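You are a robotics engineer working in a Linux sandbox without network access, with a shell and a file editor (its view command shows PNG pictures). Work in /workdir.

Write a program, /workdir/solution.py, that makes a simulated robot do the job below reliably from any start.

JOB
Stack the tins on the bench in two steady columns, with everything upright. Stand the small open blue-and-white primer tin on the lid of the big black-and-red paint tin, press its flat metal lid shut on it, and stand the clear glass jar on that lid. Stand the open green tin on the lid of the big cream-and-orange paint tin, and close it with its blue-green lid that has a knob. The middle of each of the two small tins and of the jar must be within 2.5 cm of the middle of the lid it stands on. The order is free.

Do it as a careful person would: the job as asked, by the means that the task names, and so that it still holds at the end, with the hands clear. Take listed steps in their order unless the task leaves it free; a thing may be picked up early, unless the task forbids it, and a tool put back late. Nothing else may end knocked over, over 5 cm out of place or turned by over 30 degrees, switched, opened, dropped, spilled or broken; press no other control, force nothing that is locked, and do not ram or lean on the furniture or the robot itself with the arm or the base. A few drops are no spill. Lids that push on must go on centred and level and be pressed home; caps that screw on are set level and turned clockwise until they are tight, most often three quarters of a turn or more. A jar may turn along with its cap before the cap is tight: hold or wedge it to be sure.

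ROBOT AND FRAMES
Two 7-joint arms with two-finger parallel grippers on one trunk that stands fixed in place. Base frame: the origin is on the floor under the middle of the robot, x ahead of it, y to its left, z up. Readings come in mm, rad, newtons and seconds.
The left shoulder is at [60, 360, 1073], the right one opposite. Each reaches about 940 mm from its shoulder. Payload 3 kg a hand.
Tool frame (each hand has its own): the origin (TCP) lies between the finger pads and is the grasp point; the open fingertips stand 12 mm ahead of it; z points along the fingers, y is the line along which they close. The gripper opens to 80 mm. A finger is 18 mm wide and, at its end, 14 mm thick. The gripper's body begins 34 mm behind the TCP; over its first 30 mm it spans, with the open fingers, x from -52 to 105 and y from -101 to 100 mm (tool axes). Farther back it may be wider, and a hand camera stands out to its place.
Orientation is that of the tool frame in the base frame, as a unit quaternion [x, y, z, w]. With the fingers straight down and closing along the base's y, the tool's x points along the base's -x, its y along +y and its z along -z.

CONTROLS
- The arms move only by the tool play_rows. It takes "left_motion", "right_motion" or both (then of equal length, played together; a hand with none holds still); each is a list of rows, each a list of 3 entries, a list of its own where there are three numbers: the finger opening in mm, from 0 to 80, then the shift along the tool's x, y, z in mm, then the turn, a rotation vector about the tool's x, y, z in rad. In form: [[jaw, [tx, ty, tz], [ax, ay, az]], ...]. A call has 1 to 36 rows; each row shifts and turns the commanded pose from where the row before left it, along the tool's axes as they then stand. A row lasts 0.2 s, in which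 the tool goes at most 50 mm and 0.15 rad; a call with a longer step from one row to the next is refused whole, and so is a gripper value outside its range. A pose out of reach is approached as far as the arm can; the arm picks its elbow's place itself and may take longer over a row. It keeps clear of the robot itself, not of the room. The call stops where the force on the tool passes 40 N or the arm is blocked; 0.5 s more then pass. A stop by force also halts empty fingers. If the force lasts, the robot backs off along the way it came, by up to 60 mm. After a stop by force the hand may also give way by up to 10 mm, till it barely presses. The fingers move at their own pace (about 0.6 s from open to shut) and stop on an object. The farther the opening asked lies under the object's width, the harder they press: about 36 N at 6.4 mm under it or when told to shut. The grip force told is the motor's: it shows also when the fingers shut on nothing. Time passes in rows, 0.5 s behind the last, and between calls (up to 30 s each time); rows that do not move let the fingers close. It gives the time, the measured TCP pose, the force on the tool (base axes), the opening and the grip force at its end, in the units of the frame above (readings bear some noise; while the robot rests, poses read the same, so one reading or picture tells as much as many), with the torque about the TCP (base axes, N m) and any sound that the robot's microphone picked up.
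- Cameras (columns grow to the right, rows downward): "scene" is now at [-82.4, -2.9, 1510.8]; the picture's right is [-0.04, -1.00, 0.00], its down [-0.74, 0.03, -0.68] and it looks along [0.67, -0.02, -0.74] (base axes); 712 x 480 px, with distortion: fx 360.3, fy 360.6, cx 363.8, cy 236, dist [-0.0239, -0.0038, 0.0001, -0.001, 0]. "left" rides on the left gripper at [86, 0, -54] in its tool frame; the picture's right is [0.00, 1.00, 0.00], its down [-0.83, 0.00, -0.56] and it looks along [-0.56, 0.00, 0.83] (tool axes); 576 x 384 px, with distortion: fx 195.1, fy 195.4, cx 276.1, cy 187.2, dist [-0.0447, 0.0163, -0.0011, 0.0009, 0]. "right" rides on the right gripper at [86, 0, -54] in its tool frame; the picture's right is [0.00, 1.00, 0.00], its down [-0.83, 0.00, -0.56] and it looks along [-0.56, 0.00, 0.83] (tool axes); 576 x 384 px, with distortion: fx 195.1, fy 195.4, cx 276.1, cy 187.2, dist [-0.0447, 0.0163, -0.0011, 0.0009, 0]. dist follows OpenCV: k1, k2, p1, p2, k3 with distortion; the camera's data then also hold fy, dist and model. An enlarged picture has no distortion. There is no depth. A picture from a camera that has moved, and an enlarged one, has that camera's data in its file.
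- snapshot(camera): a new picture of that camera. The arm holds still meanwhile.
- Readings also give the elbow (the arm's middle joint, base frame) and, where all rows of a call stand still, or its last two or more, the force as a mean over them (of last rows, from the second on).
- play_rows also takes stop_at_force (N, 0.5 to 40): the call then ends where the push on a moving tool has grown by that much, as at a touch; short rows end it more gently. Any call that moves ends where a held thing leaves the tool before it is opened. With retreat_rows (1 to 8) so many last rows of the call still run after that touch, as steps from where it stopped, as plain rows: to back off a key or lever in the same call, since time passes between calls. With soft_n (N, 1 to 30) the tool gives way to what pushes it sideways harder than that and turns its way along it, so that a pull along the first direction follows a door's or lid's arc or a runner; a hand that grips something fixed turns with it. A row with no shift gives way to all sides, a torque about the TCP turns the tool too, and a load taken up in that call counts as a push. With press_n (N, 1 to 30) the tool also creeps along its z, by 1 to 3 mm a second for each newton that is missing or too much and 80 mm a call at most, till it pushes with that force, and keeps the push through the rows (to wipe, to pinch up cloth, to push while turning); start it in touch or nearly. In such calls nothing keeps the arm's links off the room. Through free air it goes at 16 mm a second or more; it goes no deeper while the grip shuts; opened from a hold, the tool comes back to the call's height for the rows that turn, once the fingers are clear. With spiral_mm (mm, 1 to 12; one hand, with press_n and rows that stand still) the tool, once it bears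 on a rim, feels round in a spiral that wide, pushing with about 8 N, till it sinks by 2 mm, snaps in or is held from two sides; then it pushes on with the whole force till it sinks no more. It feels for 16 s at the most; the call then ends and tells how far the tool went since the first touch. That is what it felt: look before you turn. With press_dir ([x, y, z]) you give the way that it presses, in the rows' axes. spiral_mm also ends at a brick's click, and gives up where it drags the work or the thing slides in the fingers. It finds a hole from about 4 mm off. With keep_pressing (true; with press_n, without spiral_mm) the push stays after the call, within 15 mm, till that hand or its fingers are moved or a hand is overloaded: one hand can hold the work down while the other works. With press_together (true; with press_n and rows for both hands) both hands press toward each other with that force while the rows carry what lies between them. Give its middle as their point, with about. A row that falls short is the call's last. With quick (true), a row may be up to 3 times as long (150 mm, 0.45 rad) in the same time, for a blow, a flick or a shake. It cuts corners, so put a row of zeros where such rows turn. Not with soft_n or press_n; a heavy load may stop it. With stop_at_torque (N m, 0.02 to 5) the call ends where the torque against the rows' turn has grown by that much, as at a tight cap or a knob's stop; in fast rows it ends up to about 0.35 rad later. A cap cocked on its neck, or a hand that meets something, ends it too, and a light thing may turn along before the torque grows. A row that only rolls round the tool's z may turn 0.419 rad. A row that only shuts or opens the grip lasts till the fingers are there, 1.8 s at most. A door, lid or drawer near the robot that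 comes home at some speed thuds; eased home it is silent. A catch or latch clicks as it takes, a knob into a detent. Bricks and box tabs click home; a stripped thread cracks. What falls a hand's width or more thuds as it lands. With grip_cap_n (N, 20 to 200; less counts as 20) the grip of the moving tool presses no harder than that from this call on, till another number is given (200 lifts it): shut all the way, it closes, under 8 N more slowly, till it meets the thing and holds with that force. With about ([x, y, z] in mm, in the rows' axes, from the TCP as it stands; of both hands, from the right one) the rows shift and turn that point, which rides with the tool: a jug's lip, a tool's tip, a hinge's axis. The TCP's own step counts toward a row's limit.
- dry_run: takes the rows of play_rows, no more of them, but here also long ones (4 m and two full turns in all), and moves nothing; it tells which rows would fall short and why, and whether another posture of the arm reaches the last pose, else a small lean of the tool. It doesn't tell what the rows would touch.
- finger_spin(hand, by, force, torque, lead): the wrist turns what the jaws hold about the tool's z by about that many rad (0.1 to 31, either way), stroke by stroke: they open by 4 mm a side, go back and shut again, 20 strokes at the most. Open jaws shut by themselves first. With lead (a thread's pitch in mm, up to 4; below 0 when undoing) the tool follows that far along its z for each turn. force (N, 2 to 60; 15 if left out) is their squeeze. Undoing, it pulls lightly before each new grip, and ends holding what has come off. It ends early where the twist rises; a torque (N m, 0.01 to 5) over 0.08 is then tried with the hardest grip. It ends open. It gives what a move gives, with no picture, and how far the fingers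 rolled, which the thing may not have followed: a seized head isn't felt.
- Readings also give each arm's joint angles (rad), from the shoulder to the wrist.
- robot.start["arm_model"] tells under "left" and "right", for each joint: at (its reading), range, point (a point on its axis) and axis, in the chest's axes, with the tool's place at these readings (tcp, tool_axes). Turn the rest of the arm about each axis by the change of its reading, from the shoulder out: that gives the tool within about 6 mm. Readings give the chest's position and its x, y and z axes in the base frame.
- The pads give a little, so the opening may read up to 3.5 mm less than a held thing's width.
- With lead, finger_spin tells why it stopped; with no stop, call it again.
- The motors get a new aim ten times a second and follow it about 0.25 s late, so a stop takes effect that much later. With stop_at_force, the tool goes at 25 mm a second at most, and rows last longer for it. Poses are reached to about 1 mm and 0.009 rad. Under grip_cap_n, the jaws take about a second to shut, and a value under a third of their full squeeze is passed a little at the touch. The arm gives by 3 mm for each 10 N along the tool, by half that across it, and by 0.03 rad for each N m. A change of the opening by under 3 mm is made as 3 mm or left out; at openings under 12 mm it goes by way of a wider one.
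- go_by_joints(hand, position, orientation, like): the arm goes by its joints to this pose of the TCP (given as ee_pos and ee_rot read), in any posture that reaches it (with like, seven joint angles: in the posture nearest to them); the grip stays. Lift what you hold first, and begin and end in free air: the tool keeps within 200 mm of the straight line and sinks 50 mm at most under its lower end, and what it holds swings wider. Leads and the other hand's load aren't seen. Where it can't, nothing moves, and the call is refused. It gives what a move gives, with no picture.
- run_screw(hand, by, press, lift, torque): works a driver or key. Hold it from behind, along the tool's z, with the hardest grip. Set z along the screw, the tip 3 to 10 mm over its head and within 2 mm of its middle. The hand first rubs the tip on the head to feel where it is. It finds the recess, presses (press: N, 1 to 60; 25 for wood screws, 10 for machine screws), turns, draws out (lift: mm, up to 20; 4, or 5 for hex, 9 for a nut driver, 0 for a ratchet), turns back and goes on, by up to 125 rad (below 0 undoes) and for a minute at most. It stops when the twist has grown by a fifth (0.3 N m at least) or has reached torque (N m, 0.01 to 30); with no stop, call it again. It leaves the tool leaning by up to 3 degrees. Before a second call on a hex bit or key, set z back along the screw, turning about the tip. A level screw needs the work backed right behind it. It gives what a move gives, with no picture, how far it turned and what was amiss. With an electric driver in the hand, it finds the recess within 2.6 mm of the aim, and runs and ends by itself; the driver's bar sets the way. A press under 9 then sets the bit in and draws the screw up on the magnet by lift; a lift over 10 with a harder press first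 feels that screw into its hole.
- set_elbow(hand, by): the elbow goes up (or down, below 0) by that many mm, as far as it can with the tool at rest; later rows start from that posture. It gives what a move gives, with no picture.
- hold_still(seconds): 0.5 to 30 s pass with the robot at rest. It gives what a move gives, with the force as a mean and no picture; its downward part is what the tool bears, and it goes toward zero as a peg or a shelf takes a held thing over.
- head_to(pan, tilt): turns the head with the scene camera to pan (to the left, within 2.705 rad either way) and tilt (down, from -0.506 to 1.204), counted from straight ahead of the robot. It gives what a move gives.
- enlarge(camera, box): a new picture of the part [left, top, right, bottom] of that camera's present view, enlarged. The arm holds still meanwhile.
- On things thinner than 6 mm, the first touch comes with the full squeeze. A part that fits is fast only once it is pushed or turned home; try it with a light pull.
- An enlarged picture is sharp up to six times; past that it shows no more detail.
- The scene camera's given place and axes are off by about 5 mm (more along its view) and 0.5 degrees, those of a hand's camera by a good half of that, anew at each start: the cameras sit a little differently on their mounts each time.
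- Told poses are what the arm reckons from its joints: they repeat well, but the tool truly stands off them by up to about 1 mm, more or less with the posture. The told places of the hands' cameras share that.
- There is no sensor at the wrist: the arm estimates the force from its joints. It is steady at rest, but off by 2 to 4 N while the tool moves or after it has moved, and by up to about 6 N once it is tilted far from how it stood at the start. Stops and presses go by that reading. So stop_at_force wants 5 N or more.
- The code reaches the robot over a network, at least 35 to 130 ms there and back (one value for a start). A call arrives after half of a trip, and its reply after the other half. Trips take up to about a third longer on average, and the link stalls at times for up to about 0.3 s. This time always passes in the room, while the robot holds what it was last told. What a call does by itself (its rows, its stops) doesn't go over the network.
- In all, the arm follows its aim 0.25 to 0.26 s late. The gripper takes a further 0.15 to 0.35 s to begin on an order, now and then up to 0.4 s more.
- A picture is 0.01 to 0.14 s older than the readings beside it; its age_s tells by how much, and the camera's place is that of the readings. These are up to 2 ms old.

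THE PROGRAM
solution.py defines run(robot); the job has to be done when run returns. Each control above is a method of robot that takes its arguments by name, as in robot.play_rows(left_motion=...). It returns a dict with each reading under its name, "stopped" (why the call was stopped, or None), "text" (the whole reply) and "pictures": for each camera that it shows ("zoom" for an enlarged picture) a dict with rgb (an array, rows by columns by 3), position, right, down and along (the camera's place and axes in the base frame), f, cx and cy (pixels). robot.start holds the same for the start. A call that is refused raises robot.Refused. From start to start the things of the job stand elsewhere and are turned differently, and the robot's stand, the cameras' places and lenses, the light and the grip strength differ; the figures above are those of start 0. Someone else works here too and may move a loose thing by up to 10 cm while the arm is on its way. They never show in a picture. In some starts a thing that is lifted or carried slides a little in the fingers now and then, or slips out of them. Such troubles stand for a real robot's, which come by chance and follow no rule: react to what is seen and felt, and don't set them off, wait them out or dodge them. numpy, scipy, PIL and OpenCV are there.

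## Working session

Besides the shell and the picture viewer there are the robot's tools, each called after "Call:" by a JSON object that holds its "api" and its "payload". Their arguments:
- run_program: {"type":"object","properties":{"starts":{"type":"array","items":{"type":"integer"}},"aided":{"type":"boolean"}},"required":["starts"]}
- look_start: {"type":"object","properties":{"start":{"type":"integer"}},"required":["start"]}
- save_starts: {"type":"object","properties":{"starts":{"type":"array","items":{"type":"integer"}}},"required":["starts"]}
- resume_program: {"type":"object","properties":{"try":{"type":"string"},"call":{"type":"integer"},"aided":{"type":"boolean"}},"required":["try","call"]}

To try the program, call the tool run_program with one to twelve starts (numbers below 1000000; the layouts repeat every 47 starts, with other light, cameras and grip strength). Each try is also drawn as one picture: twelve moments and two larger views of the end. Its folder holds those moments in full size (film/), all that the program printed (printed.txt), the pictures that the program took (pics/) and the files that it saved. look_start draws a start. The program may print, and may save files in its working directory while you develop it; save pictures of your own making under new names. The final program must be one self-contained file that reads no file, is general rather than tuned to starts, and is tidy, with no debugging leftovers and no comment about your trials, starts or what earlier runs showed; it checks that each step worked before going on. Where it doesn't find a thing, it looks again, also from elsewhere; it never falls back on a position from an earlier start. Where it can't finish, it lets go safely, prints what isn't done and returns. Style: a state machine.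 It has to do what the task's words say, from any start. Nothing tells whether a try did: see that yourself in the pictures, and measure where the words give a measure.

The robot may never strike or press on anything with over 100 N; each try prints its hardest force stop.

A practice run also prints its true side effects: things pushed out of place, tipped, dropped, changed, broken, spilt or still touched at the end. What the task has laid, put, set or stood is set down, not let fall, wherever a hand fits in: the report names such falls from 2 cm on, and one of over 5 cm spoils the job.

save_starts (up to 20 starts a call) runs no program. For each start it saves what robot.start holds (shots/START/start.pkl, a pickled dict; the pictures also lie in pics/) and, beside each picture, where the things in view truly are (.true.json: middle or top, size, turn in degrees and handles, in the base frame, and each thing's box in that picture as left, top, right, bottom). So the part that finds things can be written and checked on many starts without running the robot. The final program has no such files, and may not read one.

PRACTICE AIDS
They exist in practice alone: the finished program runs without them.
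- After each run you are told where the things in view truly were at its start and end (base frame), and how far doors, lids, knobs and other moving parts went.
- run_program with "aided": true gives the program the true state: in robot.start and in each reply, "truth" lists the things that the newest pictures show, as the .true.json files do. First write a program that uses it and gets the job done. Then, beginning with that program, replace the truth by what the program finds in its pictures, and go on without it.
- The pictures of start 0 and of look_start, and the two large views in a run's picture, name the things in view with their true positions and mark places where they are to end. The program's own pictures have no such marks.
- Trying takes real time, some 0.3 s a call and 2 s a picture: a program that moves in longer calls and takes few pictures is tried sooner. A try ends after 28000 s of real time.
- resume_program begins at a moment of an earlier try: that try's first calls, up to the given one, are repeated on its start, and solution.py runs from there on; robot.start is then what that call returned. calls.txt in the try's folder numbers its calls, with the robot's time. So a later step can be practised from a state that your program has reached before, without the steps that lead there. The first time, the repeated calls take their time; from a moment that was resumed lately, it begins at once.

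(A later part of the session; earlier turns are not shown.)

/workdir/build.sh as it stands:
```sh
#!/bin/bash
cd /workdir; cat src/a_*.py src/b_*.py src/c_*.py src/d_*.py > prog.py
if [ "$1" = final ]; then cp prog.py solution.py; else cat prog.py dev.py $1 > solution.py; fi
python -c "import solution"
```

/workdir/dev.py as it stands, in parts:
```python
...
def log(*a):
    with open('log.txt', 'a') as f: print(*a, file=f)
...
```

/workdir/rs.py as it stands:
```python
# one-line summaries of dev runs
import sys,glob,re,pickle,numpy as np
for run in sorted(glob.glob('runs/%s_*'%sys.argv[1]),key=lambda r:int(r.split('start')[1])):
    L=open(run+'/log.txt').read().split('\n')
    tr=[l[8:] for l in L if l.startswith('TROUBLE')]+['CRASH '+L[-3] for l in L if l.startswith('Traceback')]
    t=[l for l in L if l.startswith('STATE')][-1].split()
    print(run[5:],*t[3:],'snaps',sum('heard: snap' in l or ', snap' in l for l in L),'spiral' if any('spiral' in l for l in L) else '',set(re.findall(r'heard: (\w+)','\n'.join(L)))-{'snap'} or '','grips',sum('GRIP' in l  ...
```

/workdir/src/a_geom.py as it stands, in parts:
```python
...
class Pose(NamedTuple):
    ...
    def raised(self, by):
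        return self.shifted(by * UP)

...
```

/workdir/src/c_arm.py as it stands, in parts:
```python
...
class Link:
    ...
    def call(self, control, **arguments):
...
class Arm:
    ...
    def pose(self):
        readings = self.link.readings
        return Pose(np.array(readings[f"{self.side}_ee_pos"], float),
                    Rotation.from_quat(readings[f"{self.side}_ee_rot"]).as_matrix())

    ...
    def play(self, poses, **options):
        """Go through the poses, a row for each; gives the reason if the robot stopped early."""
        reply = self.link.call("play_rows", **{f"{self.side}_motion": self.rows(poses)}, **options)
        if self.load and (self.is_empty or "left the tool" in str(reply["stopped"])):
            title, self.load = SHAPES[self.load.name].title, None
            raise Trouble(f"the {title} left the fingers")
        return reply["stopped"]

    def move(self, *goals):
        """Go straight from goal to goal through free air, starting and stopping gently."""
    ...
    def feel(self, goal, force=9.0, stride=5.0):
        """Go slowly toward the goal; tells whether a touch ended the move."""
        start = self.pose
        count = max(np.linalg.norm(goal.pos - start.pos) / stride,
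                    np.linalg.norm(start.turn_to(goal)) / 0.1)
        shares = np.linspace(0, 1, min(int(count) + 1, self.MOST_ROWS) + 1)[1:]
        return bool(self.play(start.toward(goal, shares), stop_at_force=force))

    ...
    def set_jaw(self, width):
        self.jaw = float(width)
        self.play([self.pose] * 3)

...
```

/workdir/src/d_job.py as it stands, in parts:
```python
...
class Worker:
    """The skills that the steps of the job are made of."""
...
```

Call:
{"api": "run_program", "payload": {"starts": [2,28,34,30,43,7], "aided": true}}

```text
start 2: the program ran to its end; ended at 641 s after 522 calls; force stops 0; side effects: paint tin/cap on the floor; picture: runs/024_start2/film.png
truly, at the start (base frame, mm): primer tin middle [743.0, 279.0, 820.0], turned -82.0 degrees; lid middle [810.0, 100.0, 921.0], turned -90.0 degrees; lid middle [650.0, 400.0, 764.0], turned -90.0 degrees; brush jar middle [653.0, -4.0, 817.0], turned -53.0 degrees; spacer tin middle [625.0, -179.0, 829.0], turned 56.0 degrees; lid middle [831.0, -133.0, 921.0], turned 3.0 degrees; lid middle [670.0, -400.0, 784.0], turned -90.0 degrees; dial middle [630.0, 160.0, 810.0], turned to 0.0 degrees (shut 0.0, open 355.0); setting timer middle [630.0, 160.0, 779.0], turned -90.0 degrees; emulsion tin middle [831.0, -133.0, 840.0], turned 3.0 degrees; masonry paint tin middle [810.0, 100.0, 840.0], turned -90.0 degrees
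truly, at the end (base frame, mm): primer tin middle [812.0, 100.0, 981.0], turned -57.0 degrees; lid middle [810.0, 100.0, 921.0], turned -90.0 degrees; lid middle [294.0, 24.0, 2.0], turned 23.0 degrees; brush jar middle [653.0, -4.0, 817.0], turned -53.0 degrees; spacer tin middle [836.0, -126.0, 990.0], turned 40.0 degrees; lid middle [831.0, -133.0, 921.0], turned 3.0 degrees; lid middle [836.0, -126.0, 1065.0], turned -70.0 degrees
truly, parts that move: dial turns from 0 (shut) to 355 (open) degrees: 0 at the start, 0 to 0 on the way, 0 at the end; fixings drawer slides from 0 (shut) to 330 (open) mm: 0 at the start, 0 to 0 on the way, 0 at the end; safety drawer slides from 0 (shut) to 330 (open) mm: 0 at the start, 0 to 0 on the way, 0 at the end
STAND_PRIMER: the primer tin stands off the middle
LAY_FLAT_LID: the fingers shut to 0.0 mm, not on the flat metal lid
SLIDE_FLAT_LID: the flat metal lid doesn't show where it was
PRESS_FLAT_LID: the flat metal lid didn't snap shut
PRESS_FLAT_LID: the flat metal lid didn't snap shut
PRESS_FLAT_LID: the flat metal lid didn't snap shut
PRESS_FLAT_LID: the flat metal lid didn't snap shut
PRESS_FLAT_LID: the flat metal lid didn't snap shut
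PRESS_FLAT_LID: the flat metal lid didn't snap shut
STAND_GREEN: the green tin stands off the middle
Not done: the flat metal lid isn't pressed shut.
Not done: the glass jar isn't in place on the flat metal lid.

start 28: the program ran to its end; ended at 609 s after 551 calls; force stops 0; side effects: paint tin/cap on the floor; spacer tin/cap on the floor; picture: runs/024_start28/film.png
truly, at the start (base frame, mm): primer tin middle [726.0, 373.0, 820.0], turned -179.0 degrees; lid middle [742.0, 101.0, 921.0], turned -86.0 degrees; lid middle [600.0, 350.0, 764.0], turned -90.0 degrees; brush jar middle [585.0, -219.0, 817.0], turned 5.0 degrees; spacer tin middle [715.0, -319.0, 829.0], turned 85.0 degrees; lid middle [724.0, -78.0, 921.0], turned -4.0 degrees; lid middle [620.0, -450.0, 784.0], turned -90.0 degrees; dial middle [580.0, 110.0, 810.0], turned to 0.0 degrees (shut 0.0, open 355.0); masonry paint tin middle [742.0, 101.0, 840.0], turned -86.0 degrees; setting timer middle [580.0, 110.0, 779.0], turned -90.0 degrees
truly, at the end (base frame, mm): primer tin middle [743.0, 100.0, 981.0], turned 136.0 degrees; lid middle [742.0, 101.0, 921.0], turned -86.0 degrees; lid middle [509.0, 347.0, 2.0], turned -43.0 degrees; brush jar middle [585.0, -219.0, 817.0], turned 5.0 degrees; spacer tin middle [723.0, -75.0, 990.0], turned 100.0 degrees; lid middle [724.0, -78.0, 921.0], turned -4.0 degrees; lid middle [161.0, -403.0, 22.0], turned -110.0 degrees
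truly, parts that move: dial turns from 0 (shut) to 355 (open) degrees: 0 at the start, 0 to 0 on the way, 0 at the end; fixings drawer slides from 0 (shut) to 330 (open) mm: 0 at the start, 0 to 0 on the way, 0 at the end; safety drawer slides from 0 (shut) to 330 (open) mm: 0 at the start, 0 to 0 on the way, 0 at the end; tiling drawer slides from 0 (shut) to 330 (open) mm: 0 at the start, 0 to 0 on the way, 0 at the end
STAND_PRIMER: the primer tin stands off the middle
LAY_FLAT_LID: the fingers shut to 0.0 mm, not on the flat metal lid
SLIDE_FLAT_LID: the flat metal lid doesn't show where it was
PRESS_FLAT_LID: the flat metal lid didn't snap shut
PRESS_FLAT_LID: the flat metal lid didn't snap shut
PRESS_FLAT_LID: the flat metal lid didn't snap shut
PRESS_FLAT_LID: the flat metal lid didn't snap shut
PRESS_FLAT_LID: the flat metal lid didn't snap shut
PRESS_FLAT_LID: the flat metal lid didn't snap shut
STAND_GREEN: the green tin stands off the middle
CAP_GREEN: the lid with the knob left the fingers
Not done: the flat metal lid isn't pressed shut.
Not done: the glass jar isn't in place on the flat metal lid.
Not done: the lid with the knob isn't in place on the green tin.

start 34: the program ran to its end; ended at 615 s after 428 calls; force stops 0; side effects: none; picture: runs/024_start34/film.png
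truly, at the start (base frame, mm): primer tin middle [726.0, 501.0, 820.0], turned -63.0 degrees; lid middle [760.0, 100.0, 921.0], turned -90.0 degrees; lid middle [600.0, 400.0, 764.0], turned -90.0 degrees; brush jar middle [562.0, -185.0, 817.0], turned -67.0 degrees; spacer tin middle [715.0, -257.0, 829.0], turned -25.0 degrees; lid middle [780.0, -100.0, 921.0], turned -90.0 degrees; lid middle [620.0, -400.0, 784.0], turned -90.0 degrees; emulsion tin middle [780.0, -100.0, 840.0], turned -90.0 degrees
truly, at the end (base frame, mm): primer tin middle [763.0, 100.0, 981.0], turned -76.0 degrees; lid middle [760.0, 100.0, 921.0], turned -90.0 degrees; lid middle [763.0, 100.0, 1042.0], turned -111.0 degrees; brush jar middle [774.0, 121.0, 1098.0], turned -17.0 degrees; spacer tin middle [776.0, -104.0, 990.0], turned -34.0 degrees; lid middle [780.0, -100.0, 921.0], turned -90.0 degrees; lid middle [776.0, -104.0, 1066.0], turned -66.0 degrees
truly, parts that move: dial turns from 0 (shut) to 355 (open) degrees: 0 at the start, 0 to 0 on the way, 0 at the end; fixings drawer slides from 0 (shut) to 330 (open) mm: 0 at the start, 0 to 0 on the way, 0 at the end; safety drawer slides from 0 (shut) to 330 (open) mm: 0 at the start, 0 to 0 on the way, 0 at the end; tiling drawer slides from 0 (shut) to 330 (open) mm: 0 at the start, 0 to 0 on the way, 0 at the end
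STAND_PRIMER: the primer tin left the fingers
STAND_PRIMER: the primer tin stands off the middle
LAY_FLAT_LID: the fingers shut to 0.0 mm, not on the flat metal lid
STAND_GREEN: the green tin stands off the middle
STAND_JAR: the glass jar stands off the middle
Not done: the glass jar isn't in place on the flat metal lid.

start 30: the program ran to its end; ended at 376 s after 435 calls; force stops 0; side effects: spilled 40 ml or g; filler paddle was pushed out of place; something was spilt; picture: runs/024_start30/film.png
truly, at the start (base frame, mm): primer tin middle [858.0, -88.0, 820.0], turned 163.0 degrees; lid middle [608.0, -467.0, 921.0], turned -135.0 degrees; lid middle [707.0, -141.0, 764.0], turned -135.0 degrees; brush jar middle [423.0, -420.0, 817.0], turned -4.0 degrees; spacer tin middle [272.0, -561.0, 829.0], turned 152.0 degrees; lid middle [481.0, -622.0, 921.0], turned -135.0 degrees; lid middle [156.0, -721.0, 784.0], turned -135.0 degrees; dial middle [523.0, -297.0, 810.0], turned to 0.0 degrees (shut 0.0, open 355.0)
truly, at the end (base frame, mm): primer tin middle [617.0, -593.0, 838.0], turned 105.0 degrees; lid middle [608.0, -466.0, 921.0], turned -135.0 degrees; lid middle [707.0, -141.0, 764.0], turned -135.0 degrees; brush jar middle [423.0, -420.0, 817.0], turned -4.0 degrees; spacer tin middle [490.0, -602.0, 990.0], turned 153.0 degrees; lid middle [478.0, -624.0, 921.0], turned -135.0 degrees; lid middle [156.0, -721.0, 784.0], turned -135.0 degrees
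truly, parts that move: dial turns from 0 (shut) to 355 (open) degrees: 0 at the start, 0 to 0 on the way, 0 at the end; safety drawer slides from 0 (shut) to 330 (open) mm: 0 at the start, 0 to 0 on the way, 0 at the end; fixings drawer slides from 0 (shut) to 330 (open) mm: 0 at the start, 0 to 0 on the way, 0 at the end; tiling drawer slides from 0 (shut) to 330 (open) mm: 0 at the start, 0 to 0 on the way, 0 at the end
STAND_PRIMER: the primer tin stands off the middle
STAND_PRIMER: the primer tin left the fingers
STAND_PRIMER: the primer tin left the fingers
STAND_GREEN: the green tin stands off the middle
STAND_GREEN: the cream-and-orange paint tin doesn't show where it was
Not done: the primer tin isn't in place on the black-and-red paint tin.
Not done: the flat metal lid isn't in place on the primer tin.
Not done: the glass jar isn't in place on the flat metal lid.
Not done: the green tin isn't in place on the cream-and-orange paint tin.
Not done: the lid with the knob isn't in place on the green tin.

start 43: the program ran to its end; ended at 539 s after 350 calls; force stops 0; side effects: none; picture: runs/024_start43/film.png
truly, at the start (base frame, mm): primer tin middle [527.0, 407.0, 820.0], turned 70.0 degrees; lid middle [560.0, 100.0, 921.0], turned -90.0 degrees; lid middle [400.0, 400.0, 764.0], turned -90.0 degrees; brush jar middle [418.0, 54.0, 817.0], turned -30.0 degrees; spacer tin middle [375.0, -248.0, 829.0], turned 132.0 degrees; lid middle [580.0, -100.0, 921.0], turned -90.0 degrees; lid middle [420.0, -400.0, 784.0], turned -90.0 degrees; masonry paint tin middle [560.0, 100.0, 840.0], turned -90.0 degrees; dial middle [380.0, 160.0, 810.0], turned to 0.0 degrees (shut 0.0, open 355.0); setting timer middle [380.0, 160.0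, 779.0], turned -90.0 degrees; emulsion tin middle [580.0, -100.0, 840.0], turned -90.0 degrees
truly, at the end (base frame, mm): primer tin middle [561.0, 100.0, 981.0], turned 36.0 degrees; lid middle [560.0, 100.0, 921.0], turned -90.0 degrees; lid middle [561.0, 100.0, 1042.0], turned -132.0 degrees; brush jar middle [544.0, 96.0, 1098.0], turned -30.0 degrees; spacer tin middle [581.0, -96.0, 990.0], turned 137.0 degrees; lid middle [580.0, -100.0, 921.0], turned -90.0 degrees; lid middle [582.0, -96.0, 1066.0], turned -56.0 degrees
truly, parts that move: dial turns from 0 (shut) to 355 (open) degrees: 0 at the start, 0 to 0 on the way, 0 at the end; fixings drawer slides from 0 (shut) to 330 (open) mm: 0 at the start, 0 to 0 on the way, 0 at the end; safety drawer slides from 0 (shut) to 330 (open) mm: 0 at the start, 0 to 0 on the way, 0 at the end; tiling drawer slides from 0 (shut) to 330 (open) mm: 0 at the start, 0 to 0 on the way, 0 at the end
STAND_PRIMER: the primer tin stands off the middle
LAY_FLAT_LID: the fingers shut to 0.0 mm, not on the flat metal lid
STAND_GREEN: the green tin stands off the middle

start 7: the program ran to its end; ended at 662 s after 549 calls; force stops 0; side effects: paint tin/cap on the floor; picture: runs/024_start7/film.png
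truly, at the start (base frame, mm): primer tin middle [776.0, 322.0, 820.0], turned -154.0 degrees; lid middle [783.0, 80.0, 921.0], turned -18.0 degrees; lid middle [650.0, 350.0, 764.0], turned -90.0 degrees; brush jar middle [682.0, -114.0, 817.0], turned -156.0 degrees; spacer tin middle [635.0, -304.0, 829.0], turned -162.0 degrees; lid middle [830.0, -174.0, 921.0], turned 85.0 degrees; lid middle [670.0, -450.0, 784.0], turned -90.0 degrees; dial middle [630.0, 110.0, 810.0], turned to 0.0 degrees (shut 0.0, open 355.0); masonry paint tin middle [783.0, 80.0, 840.0], turned -18.0 degrees; setting timer middle [630.0, 110.0, 779.0], turned -90.0 degrees
truly, at the end (base frame, mm): primer tin middle [788.0, 81.0, 981.0], turned -147.0 degrees; lid middle [783.0, 80.0, 921.0], turned -18.0 degrees; lid middle [449.0, 722.0, 2.0], turned -73.0 degrees; brush jar middle [682.0, -114.0, 817.0], turned -156.0 degrees; spacer tin middle [829.0, -164.0, 990.0], turned -134.0 degrees; lid middle [830.0, -174.0, 921.0], turned 85.0 degrees; lid middle [829.0, -164.0, 1066.0], turned -68.0 degrees
truly, parts that move: dial turns from 0 (shut) to 355 (open) degrees: 0 at the start, 0 to 0 on the way, 0 at the end; fixings drawer slides from 0 (shut) to 330 (open) mm: 0 at the start, 0 to 0 on the way, 0 at the end; safety drawer slides from 0 (shut) to 330 (open) mm: 0 at the start, 0 to 0 on the way, 0 at the end
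STAND_PRIMER: the primer tin stands off the middle
STAND_PRIMER: the primer tin left the fingers
LAY_FLAT_LID: the fingers shut to 0.0 mm, not on the flat metal lid
SLIDE_FLAT_LID: the flat metal lid doesn't show where it was
PRESS_FLAT_LID: the flat metal lid didn't snap shut
PRESS_FLAT_LID: the flat metal lid didn't snap shut
PRESS_FLAT_LID: the flat metal lid didn't snap shut
PRESS_FLAT_LID: the flat metal lid didn't snap shut
PRESS_FLAT_LID: the flat metal lid didn't snap shut
PRESS_FLAT_LID: the flat metal lid didn't snap shut
STAND_GREEN: the green tin stands off the middle
Not done: the flat metal lid isn't pressed shut.
Not done: the glass jar isn't in place on the flat metal lid.
```

```bash
cd /workdir && cat > st.sh <<'E'
#!/bin/bash
# st.sh RUN STATE NTH [width]: the log of one state
awk -v s=$2 -v n=$3 '/^STATE/{if($2==s)k++; p=($2==s&&k==n)} p' runs/$1/log.txt | grep -v "^  world" | sed "s/ T \[[^]]*\]//; s/ q \[[^]]*\]//; s/\(TRUE [a-z ]*\) \[.*->/\1/; s/'stop_at_force'/saf/; s/stopped in row \([0-9]*\) (.* hand): /STOP\1 /; s/^ *//" | cut -c1-${4:-130}
E
chmod +x st.sh; ./st.sh 024_start2 slide_flat_lid 2; echo; ./st.sh 024_start28 slide_flat_lid 2 | head -14; echo; ./st.sh 024_start28 cap_green 1 | tail -10; echo; ./st.sh 024_start30 stand_primer 2 | tail -12;  ./st.sh 024_start30 stand_primer 3 | tail -14
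```

```text
STATE slide_flat_lid #157 t=218 rss=206 sys=1 cpu 18
#159 222.6 l play 15  [580.0, 395.6, 967.3] F [-0.6, 0.4, 1.2] w 24.8 0.1 
#160 find sight left flat lid 28 pitch 0.52 0.93 0.93 0.10 0.09 0.08 [592.9 400.8 762. ] err [-0.1 -0.2]
#161 find glance left timer 30 pitch 1.34 0.65 0.65 0.31 0.17 [630.2 158.3 762. ] err [ 0.2 -1.7]
#161 find glance left flat lid 30 pitch 1.27 0.87 0.87 0.11 0.09 0.08 [593. 401. 762.] err [0. 0.]
EDGE Edge(point=array([523.9, 400.8, 762. ]), angle=np.float64(0.0)) 69.0
#162 225.8 l play 3  [603.6, 401.3, 967.8] F [-0.3, 0.4, 0.3] w 29.9 0.1 
#163 234.0 l play 36 {saf: 9.0} [605.0, 401.5, 780.5] F [-0.6, -0.2, 0.4] w 29.9 0.0 
#164 235.8 l play 6 {'press_n': 6} [604.6, 401.4, 777.5] F [-2.4, 0.0, 6.0] w 29.9 0.1 
#165 239.2 l play 14 {'press_n': 6} [559.0, 401.1, 777.9] F [-1.6, 0.7, 6.1] w 29.9 0.1 
TRUE flat lid [557.0, 401.0, 753.0] tilt 42 [716.0, 789.0]
#166 240.8 l play 5  [559.0, 401.3, 860.2] F [-1.5, 0.4, -0.5] w 29.9 0.1  heard: thud, thud
TRUE flat lid [294.0, 23.0, 7.0] tilt 5 [0.0, 13.0]
#167 find sight left flat lid 28 pitch 0.52 0.08 0.07 0.06 0.06 0.05 [552.7 419.9 762. ] err [258.7 395.9]
TRUE flat lid [294.0, 24.0, 2.0] tilt 1 [0.0, 5.0]
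#168 find sight left flat lid 130 pitch 0.88 0.13 0.13 0.13 0.12 0.05 [452.3 468.6 762. ] err [158.3 444.6]
#169 find sight scene flat lid 40 pitch 0.62 0.11 0.11 0.09 0.07 0.06 [586.8 395.2 762. ] err [292.8 371.2]
TROUBLE slide_flat_lid the flat metal lid doesn't show where it was

STATE slide_flat_lid #146 t=199 rss=206 sys=1 cpu 16
#148 203.1 l play 15  [529.0, 349.9, 966.8] F [0.3, 0.8, 0.9] w 25.1 0.0 
#149 find sight left flat lid 28 pitch 0.51 0.94 0.94 0.09 0.08 0.08 [544.2 349.3 762. ] err [-0.8 -0.7]
#150 find glance left timer 30 pitch 1.44 0.72 0.72 0.32 [579.4 109.4 762. ] err [-0.6 -0.6]
#150 find glance left flat lid 30 pitch 1.30 0.89 0.88 0.12 0.07 [544.4 349.2 762. ] err [-0.6 -0.8]
EDGE Edge(point=array([469.2, 349.3, 762. ]), angle=np.float64(0.0)) 75.0
#151 206.2 l play 3  [557.1, 359.5, 965.9] F [-0.8, 0.2, -0.3] w 30.0 0.1 
#152 213.9 l play 36 {saf: 9.0} [556.7, 359.3, 783.1] F [0.9, 0.4, 0.4] w 30.0 0.1 
#153 215.7 l play 6 {'press_n': 6} [557.7, 359.5, 777.5] F [-1.1, 0.0, 6.4] w 30.0 0.1 
#154 220.0 l play 19 {'press_n': 6} [504.9, 319.4, 775.2] F [1.1, 0.3, -1.1] w 30.0 0.0 
TRUE flat lid [509.0, 345.0, 7.0] tilt 178 [4.0, 10.0]
#155 221.6 l play 5  [504.6, 319.4, 860.1] F [0.4, 0.3, -0.9] w 30.0 0.0  heard: thud
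TRUE flat lid [509.0, 347.0, 2.0] tilt 180 [0.0, 3.0]
#156 find sight left flat lid 28 pitch 0.52 0.07 0.07 0.06 0.06 0.05 [501.7 334.4 762. ] err [ -7.3 -12.6]

#480 fit knob lid 0.75 [ 0.5 -0.8  0. ] err [1.  0.5]
#481 537.4 r play 8 {saf: 9.0} [620.9, -449.1, 803.0] F [-1.2, 1.5, 2.3] w 49.8 0.1 
#482 538.9 r play 3  [620.6, -449.1, 803.1] F [-0.9, 1.9, 2.8] w 19.8 43.3 
#483 541.1 r play 7  [620.7, -449.9, 873.0] F [-2.5, 0.6, -2.3] w 19.8 42.8 
TRUE knob lid [620.0, -450.0, 854.0] tilt 0 [832.0, 876.0]
#485 542.7 r play 5  [634.9, -399.4, 873.3] F [-1.8, 0.4, -0.7] w 19.8 43.5 
TRUE knob lid [635.0, -399.0, 854.0] tilt 0 [832.0, 876.0]
#487 546.5 r play 22  [635.1, -400.0, 1091.2] F [0.1, -1.0, -1.7] w 0.0 29.3 STOP16 the held thing left the tool; the commanded po
TRUE knob lid [583.0, -398.0, 820.0] tilt 83 [754.0, 887.0]
TROUBLE cap_green the lid with the knob left the fingers

#106 find sight right black 130 pitch 1.24 0.27 0.27 0.16 0.05 0.04 [ 608.8 -465.   762. ] err [0.8 2. ]
#107 find sight scene black 40 pitch 0.61 0.75 0.57 0.14 0.09 0.07 [ 608.3 -466.8  762. ] err [0.3 0.2]
#109 108.3 r play 7  [605.0, -396.1, 1119.2] F [-1.3, -2.2, 2.1] w 38.2 0.0 
#110 find glance right flat lid 30 pitch 2.01 0.75 0.75 0.12 0.12 0.11 [ 708.3 -142.8  762. ] err [ 1.3 -1.8]
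#111 find sight right primer 28 pitch 0.79 0.79 0.79 [ 597.5 -445.   923. ] err [0.5 2. ]
#112 112.0 r play 13 {saf: 9.0} [605.6, -396.0, 1058.6] F [-0.4, -1.2, 1.7] w 38.2 0.2 
#113 fit primer 0.70 [-0.4 -0.4  0. ] err [0.1 1.6]
#114 114.4 r play 8 {saf: 9.0} [604.8, -395.7, 1018.9] F [0.2, -1.6, 2.3] w 38.2 0.0 
#115 116.0 r play 3  [604.9, -395.8, 1019.2] F [-0.2, -1.6, 2.3] w 3.9 27.7 
#117 118.3 r play 7  [605.6, -396.3, 1089.5] F [0.3, -1.4, 2.1] w 0.0 20.2 STOP7 the held thing left the tool; the commanded pose 
TRUE primer [597.0, -435.0, 981.0] tilt 0 [923.0, 1040.0]
TROUBLE stand_primer the primer tin left the fingers
#144 find sight right black 130 pitch 1.21 0.22 0.20 0.16 0.15 0.04 [ 608.9 -465.4  762. ] err [0.9 1.6]
#145 find sight scene black 40 pitch 0.61 0.69 0.52 0.46 0.11 0.08 [ 606.3 -467.4  762. ] err [-1.7 -0.4]
#147 136.7 r play 7  [605.2, -383.5, 1119.3] F [-1.0, -0.1, 0.5] w 37.8 0.0 
#148 find glance right flat lid 30 pitch 2.04 0.75 0.74 0.15 0.12 0.11 [ 708.  -142.3  762. ] err [ 1.  -1.3]
#148 find glance right timer 30 pitch 1.46 0.68 0.64 [ 525.  -295.2  762. ] err [2.  1.8]
#149 find sight right primer 28 pitch 0.79 0.85 0.85 [ 597.6 -432.2  923. ] err [0.6 2.8]
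#150 140.4 r play 13 {saf: 9.0} [604.0, -381.6, 1058.6] F [-0.4, -2.0, 1.8] w 37.8 0.2 
#151 fit primer 0.70 [0. 0. 0.] err [0.6 2.8]
#152 142.7 r play 8 {saf: 9.0} [604.4, -382.4, 1018.4] F [-0.6, -0.8, 2.4] w 37.8 0.1 
#153 144.6 r play 3  [604.4, -382.4, 1018.4] F [-0.5, -0.8, 1.6] w 3.5 28.2 
TRUE primer [599.0, -433.0, 981.0] tilt 0 [923.0, 1040.0]
#155 146.7 r play 7  [604.5, -382.3, 1085.8] F [0.4, -1.4, 0.1] w 0.0 21.5 STOP7 the held thing left the tool; the commanded pose 
TRUE primer [604.0, -413.0, 981.0] tilt 0 [922.0, 1039.0]
TROUBLE stand_primer the primer tin left the fingers
```

```bash
cd /workdir && ./st.sh 024_start34 stand_primer 1 | tail -9;  ./st.sh 024_start7 stand_primer 2 | tail -9; echo; ./st.sh 024_start34 stand_jar 2 | head -40; python rs.py 024 | cut -c1-100
```

```text
#50 70.5 l play 14 {saf: 9.0} [714.7, 550.1, 898.1] F [-0.2, 0.9, 1.2] w 38.1 0.0 
#51 fit primer 0.77 [0.  0.9 0. ] err [-1.1  1.9]
#52 73.0 l play 9 {saf: 9.0} [714.5, 551.2, 858.0] F [-1.5, 0.8, 0.3] w 38.1 0.1 
#53 74.9 l play 3  [714.7, 550.7, 858.0] F [-0.2, -0.5, 0.5] w 3.8 26.7 
#55 78.2 l play 7  [714.6, 551.8, 927.7] F [-0.5, 1.4, -8.9] w 4.2 27.2 
TRUE primer [724.0, 506.0, 886.0] tilt 5 [822.0, 950.0]
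#57 81.1 l play 20  [727.1, 414.6, 928.7] F [-0.5, 1.3, 0.3] w 0.0 20.8 STOP11 the held thing left the tool; the commanded pose is
TRUE primer [714.0, 436.0, 820.0] tilt 0 [762.0, 879.0]
TROUBLE stand_primer the primer tin left the fingers
#96 find glance left jar 30 pitch 1.84 0.19 0.19 0.04 0.03 [ 681.9 -112.   762. ] err [-0.1  2. ]
#97 find sight left primer 28 pitch 0.76 0.81 0.81 0.13 [798.4  98.6 923. ] err [-0.6  0.6]
#98 122.9 l play 12 {saf: 9.0} [767.1, 58.7, 1061.9] F [0.0, -0.8, -0.3] w 38.2 0.0 
#99 fit primer 0.65 [1.2 0.  0. ] err [0.6 0.6]
#100 125.3 l play 8 {saf: 9.0} [767.3, 61.3, 1021.6] F [-0.6, -0.9, 0.5] w 38.2 0.0 
#101 126.9 l play 3  [767.2, 60.4, 1023.3] F [-1.6, -3.1, 1.9] w 5.0 42.6 
#103 129.4 l play 7  [766.8, 60.2, 1094.1] F [-0.3, 0.5, 0.2] w 0.0 32.0 STOP7 the held thing left the tool; the commanded pose is
TRUE primer [773.0, 60.0, 981.0] tilt 0 [923.0, 1040.0]
TROUBLE stand_primer the primer tin left the fingers

024_start2 t=632 rss=208 sys=2 cpu 45 snaps 1  {'thud'} grips 5 maxtilt 42 | stand_primer the primer
024_start7 t=654 rss=211 sys=2 cpu 48 snaps 1  {'thud'} grips 6 maxtilt 179 | stand_primer the prime
024_start28 t=605 rss=210 sys=2 cpu 48 snaps 0  {'thud'} grips 5 maxtilt 180 | stand_primer the prim
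024_start30 t=367 rss=204 sys=2 cpu 55 snaps 1  {'pop'} grips 6 maxtilt 16 | stand_primer the primer
024_start34 t=611 rss=206 sys=1 cpu 30 snaps 2   grips 7 maxtilt 14 | stand_primer the primer tin le
024_start43 t=533 rss=207 sys=1 cpu 24 snaps 3  {'pop'} grips 6 maxtilt 14 | stand_primer the primer
```

```bash
cd /workdir && ./st.sh 022_start44 cap_green 1 | tail -14; cat > x_try.py <<'E'

def run(robot):
    w = Worker(robot); arm = w.arms['right']; arm.jaw = 0.0
    def show(tag):
        r = w.link.readings
        T = [t for t in r.get('truth', []) if t['name'] in ('lid', 'spacer tin') and t['centre'][2] > 950 and t['centre'][1] < 0]
        print(tag, arm.pose.pos, r['right_force'], r['right_width'], [l for l in r['text'].splitlines() if l.startswith('heard')], [(t['centre'], t['tilt']) for t in T])
    show('start')
    p = arm.pose
    arm.move(p.raised(20)); show('up')
    w.link.call('hold_still', seconds=15); show('held')
    for a in (10, 25, 45, 70):
        q = arm.pose
        arm.play([q.raised(a), q.raised(a), q, q.raised(a), q.raised(a), q.raised(a/2), q], quick=True); show('shake %d' % a)
    arm.feel(p.raised(-3), force=6, stride=1); show('down')
    arm.set_jaw(50); arm.move(p.raised(20)); w.link.call('hold_still', seconds=2); show('empty')
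E
./build.sh x_try.py
```

```text
#172 284.0 r play 18 {saf: 7} [772.6, -126.8, 1104.3] F [0.5, -0.3, 0.9] w 20.2 23.6 
TRUE knob lid [774.0, -131.0, 1086.0] tilt 14 [1049.0, 1122.0]
#173 286.4 r play 9 {saf: 7} [776.1, -138.5, 1104.5] F [-0.5, -0.5, -1.0] w 20.2 23.4 
TRUE knob lid [778.0, -142.0, 1086.0] tilt 14 [1049.0, 1122.0]
#174 289.9 r play 15 {saf: 7} [780.4, -155.3, 1091.9] F [-1.0, 0.9, -0.4] w 20.2 23.7 
TRUE green [780.0, -154.0, 991.0] tilt 0 [923.0, 1058.0]
TRUE knob lid [780.0, -155.0, 1073.0] tilt 0 [1051.0, 1095.0]
#175 291.5 r play 5 {saf: 7} [778.8, -149.0, 1092.6] F [0.2, -0.6, 0.0] w 20.2 23.7 
TRUE green [779.0, -148.0, 990.0] tilt 0 [923.0, 1058.0]
TRUE knob lid [779.0, -149.0, 1073.0] tilt 0 [1051.0, 1096.0]
#176 294.4 r play 12 {'press_n': 15} [778.9, -148.5, 1084.8] F [-2.3, -0.2, 15.0] w 20.2 23.7  heard: snap
TRUE knob lid [779.0, -148.0, 1066.0] tilt 0 [1044.0, 1088.0]
#177 296.4 r play 3  [778.9, -148.5, 1084.4] F [-1.3, -0.9, 1.9] w 50.2 0.1 
#178 298.6 r play 8 {saf: 9.0} [778.8, -149.4, 1111.3] F [-0.3, 0.1, -1.0] w 50.2 0.0 
```

```bash
cd /workdir && ls && cat x_try.py && cat build.sh
```

```text
build.sh
carry.py
common.py
dev.py
dv.py
ed.py
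lastm.py
lib0.py
mont.py
old
pics
prog.py
rs.py
runs
shots
sl.sh
solution.py
src
st.sh
start0
summ.py
t14.py
t15.py
t16.py
t17.py
t18.py
t19.py
t20.py
t21.py
t22.py
t23.py
t24.py
v
vis.py
vp.py
x_fault.py
x_fault2.py
x_green.py
x_knob.py
x_try.py

def run(robot):
    w = Worker(robot); arm = w.arms['right']; arm.jaw = 0.0
    def show(tag):
        r = w.link.readings
        T = [t for t in r.get('truth', []) if t['name'] in ('lid', 'spacer tin') and t['centre'][2] > 950 and t['centre'][1] < 0]
        print(tag, arm.pose.pos, r['right_force'], r['right_width'], [l for l in r['text'].splitlines() if l.startswith('heard')], [(t['centre'], t['tilt']) for t in T])
    show('start')
    p = arm.pose
    arm.move(p.raised(20)); show('up')
    w.link.call('hold_still', seconds=15); show('held')
    for a in (10, 25, 45, 70):
        q = arm.pose
        arm.play([q.raised(a), q.raised(a), q, q.raised(a), q.raised(a), q.raised(a/2), q], quick=True); show('shake %d' % a)
    arm.feel(p.raised(-3), force=6, stride=1); show('down')
    arm.set_jaw(50); arm.move(p.raised(20)); w.link.call('hold_still', seconds=2); show('empty')
#!/bin/bash
cd /workdir; cat src/a_*.py src/b_*.py src/c_*.py src/d_*.py > prog.py
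if [ "$1" = final ]; then cp prog.py solution.py; else cat prog.py dev.py $1 > solution.py; fi
python -c "import solution"
```

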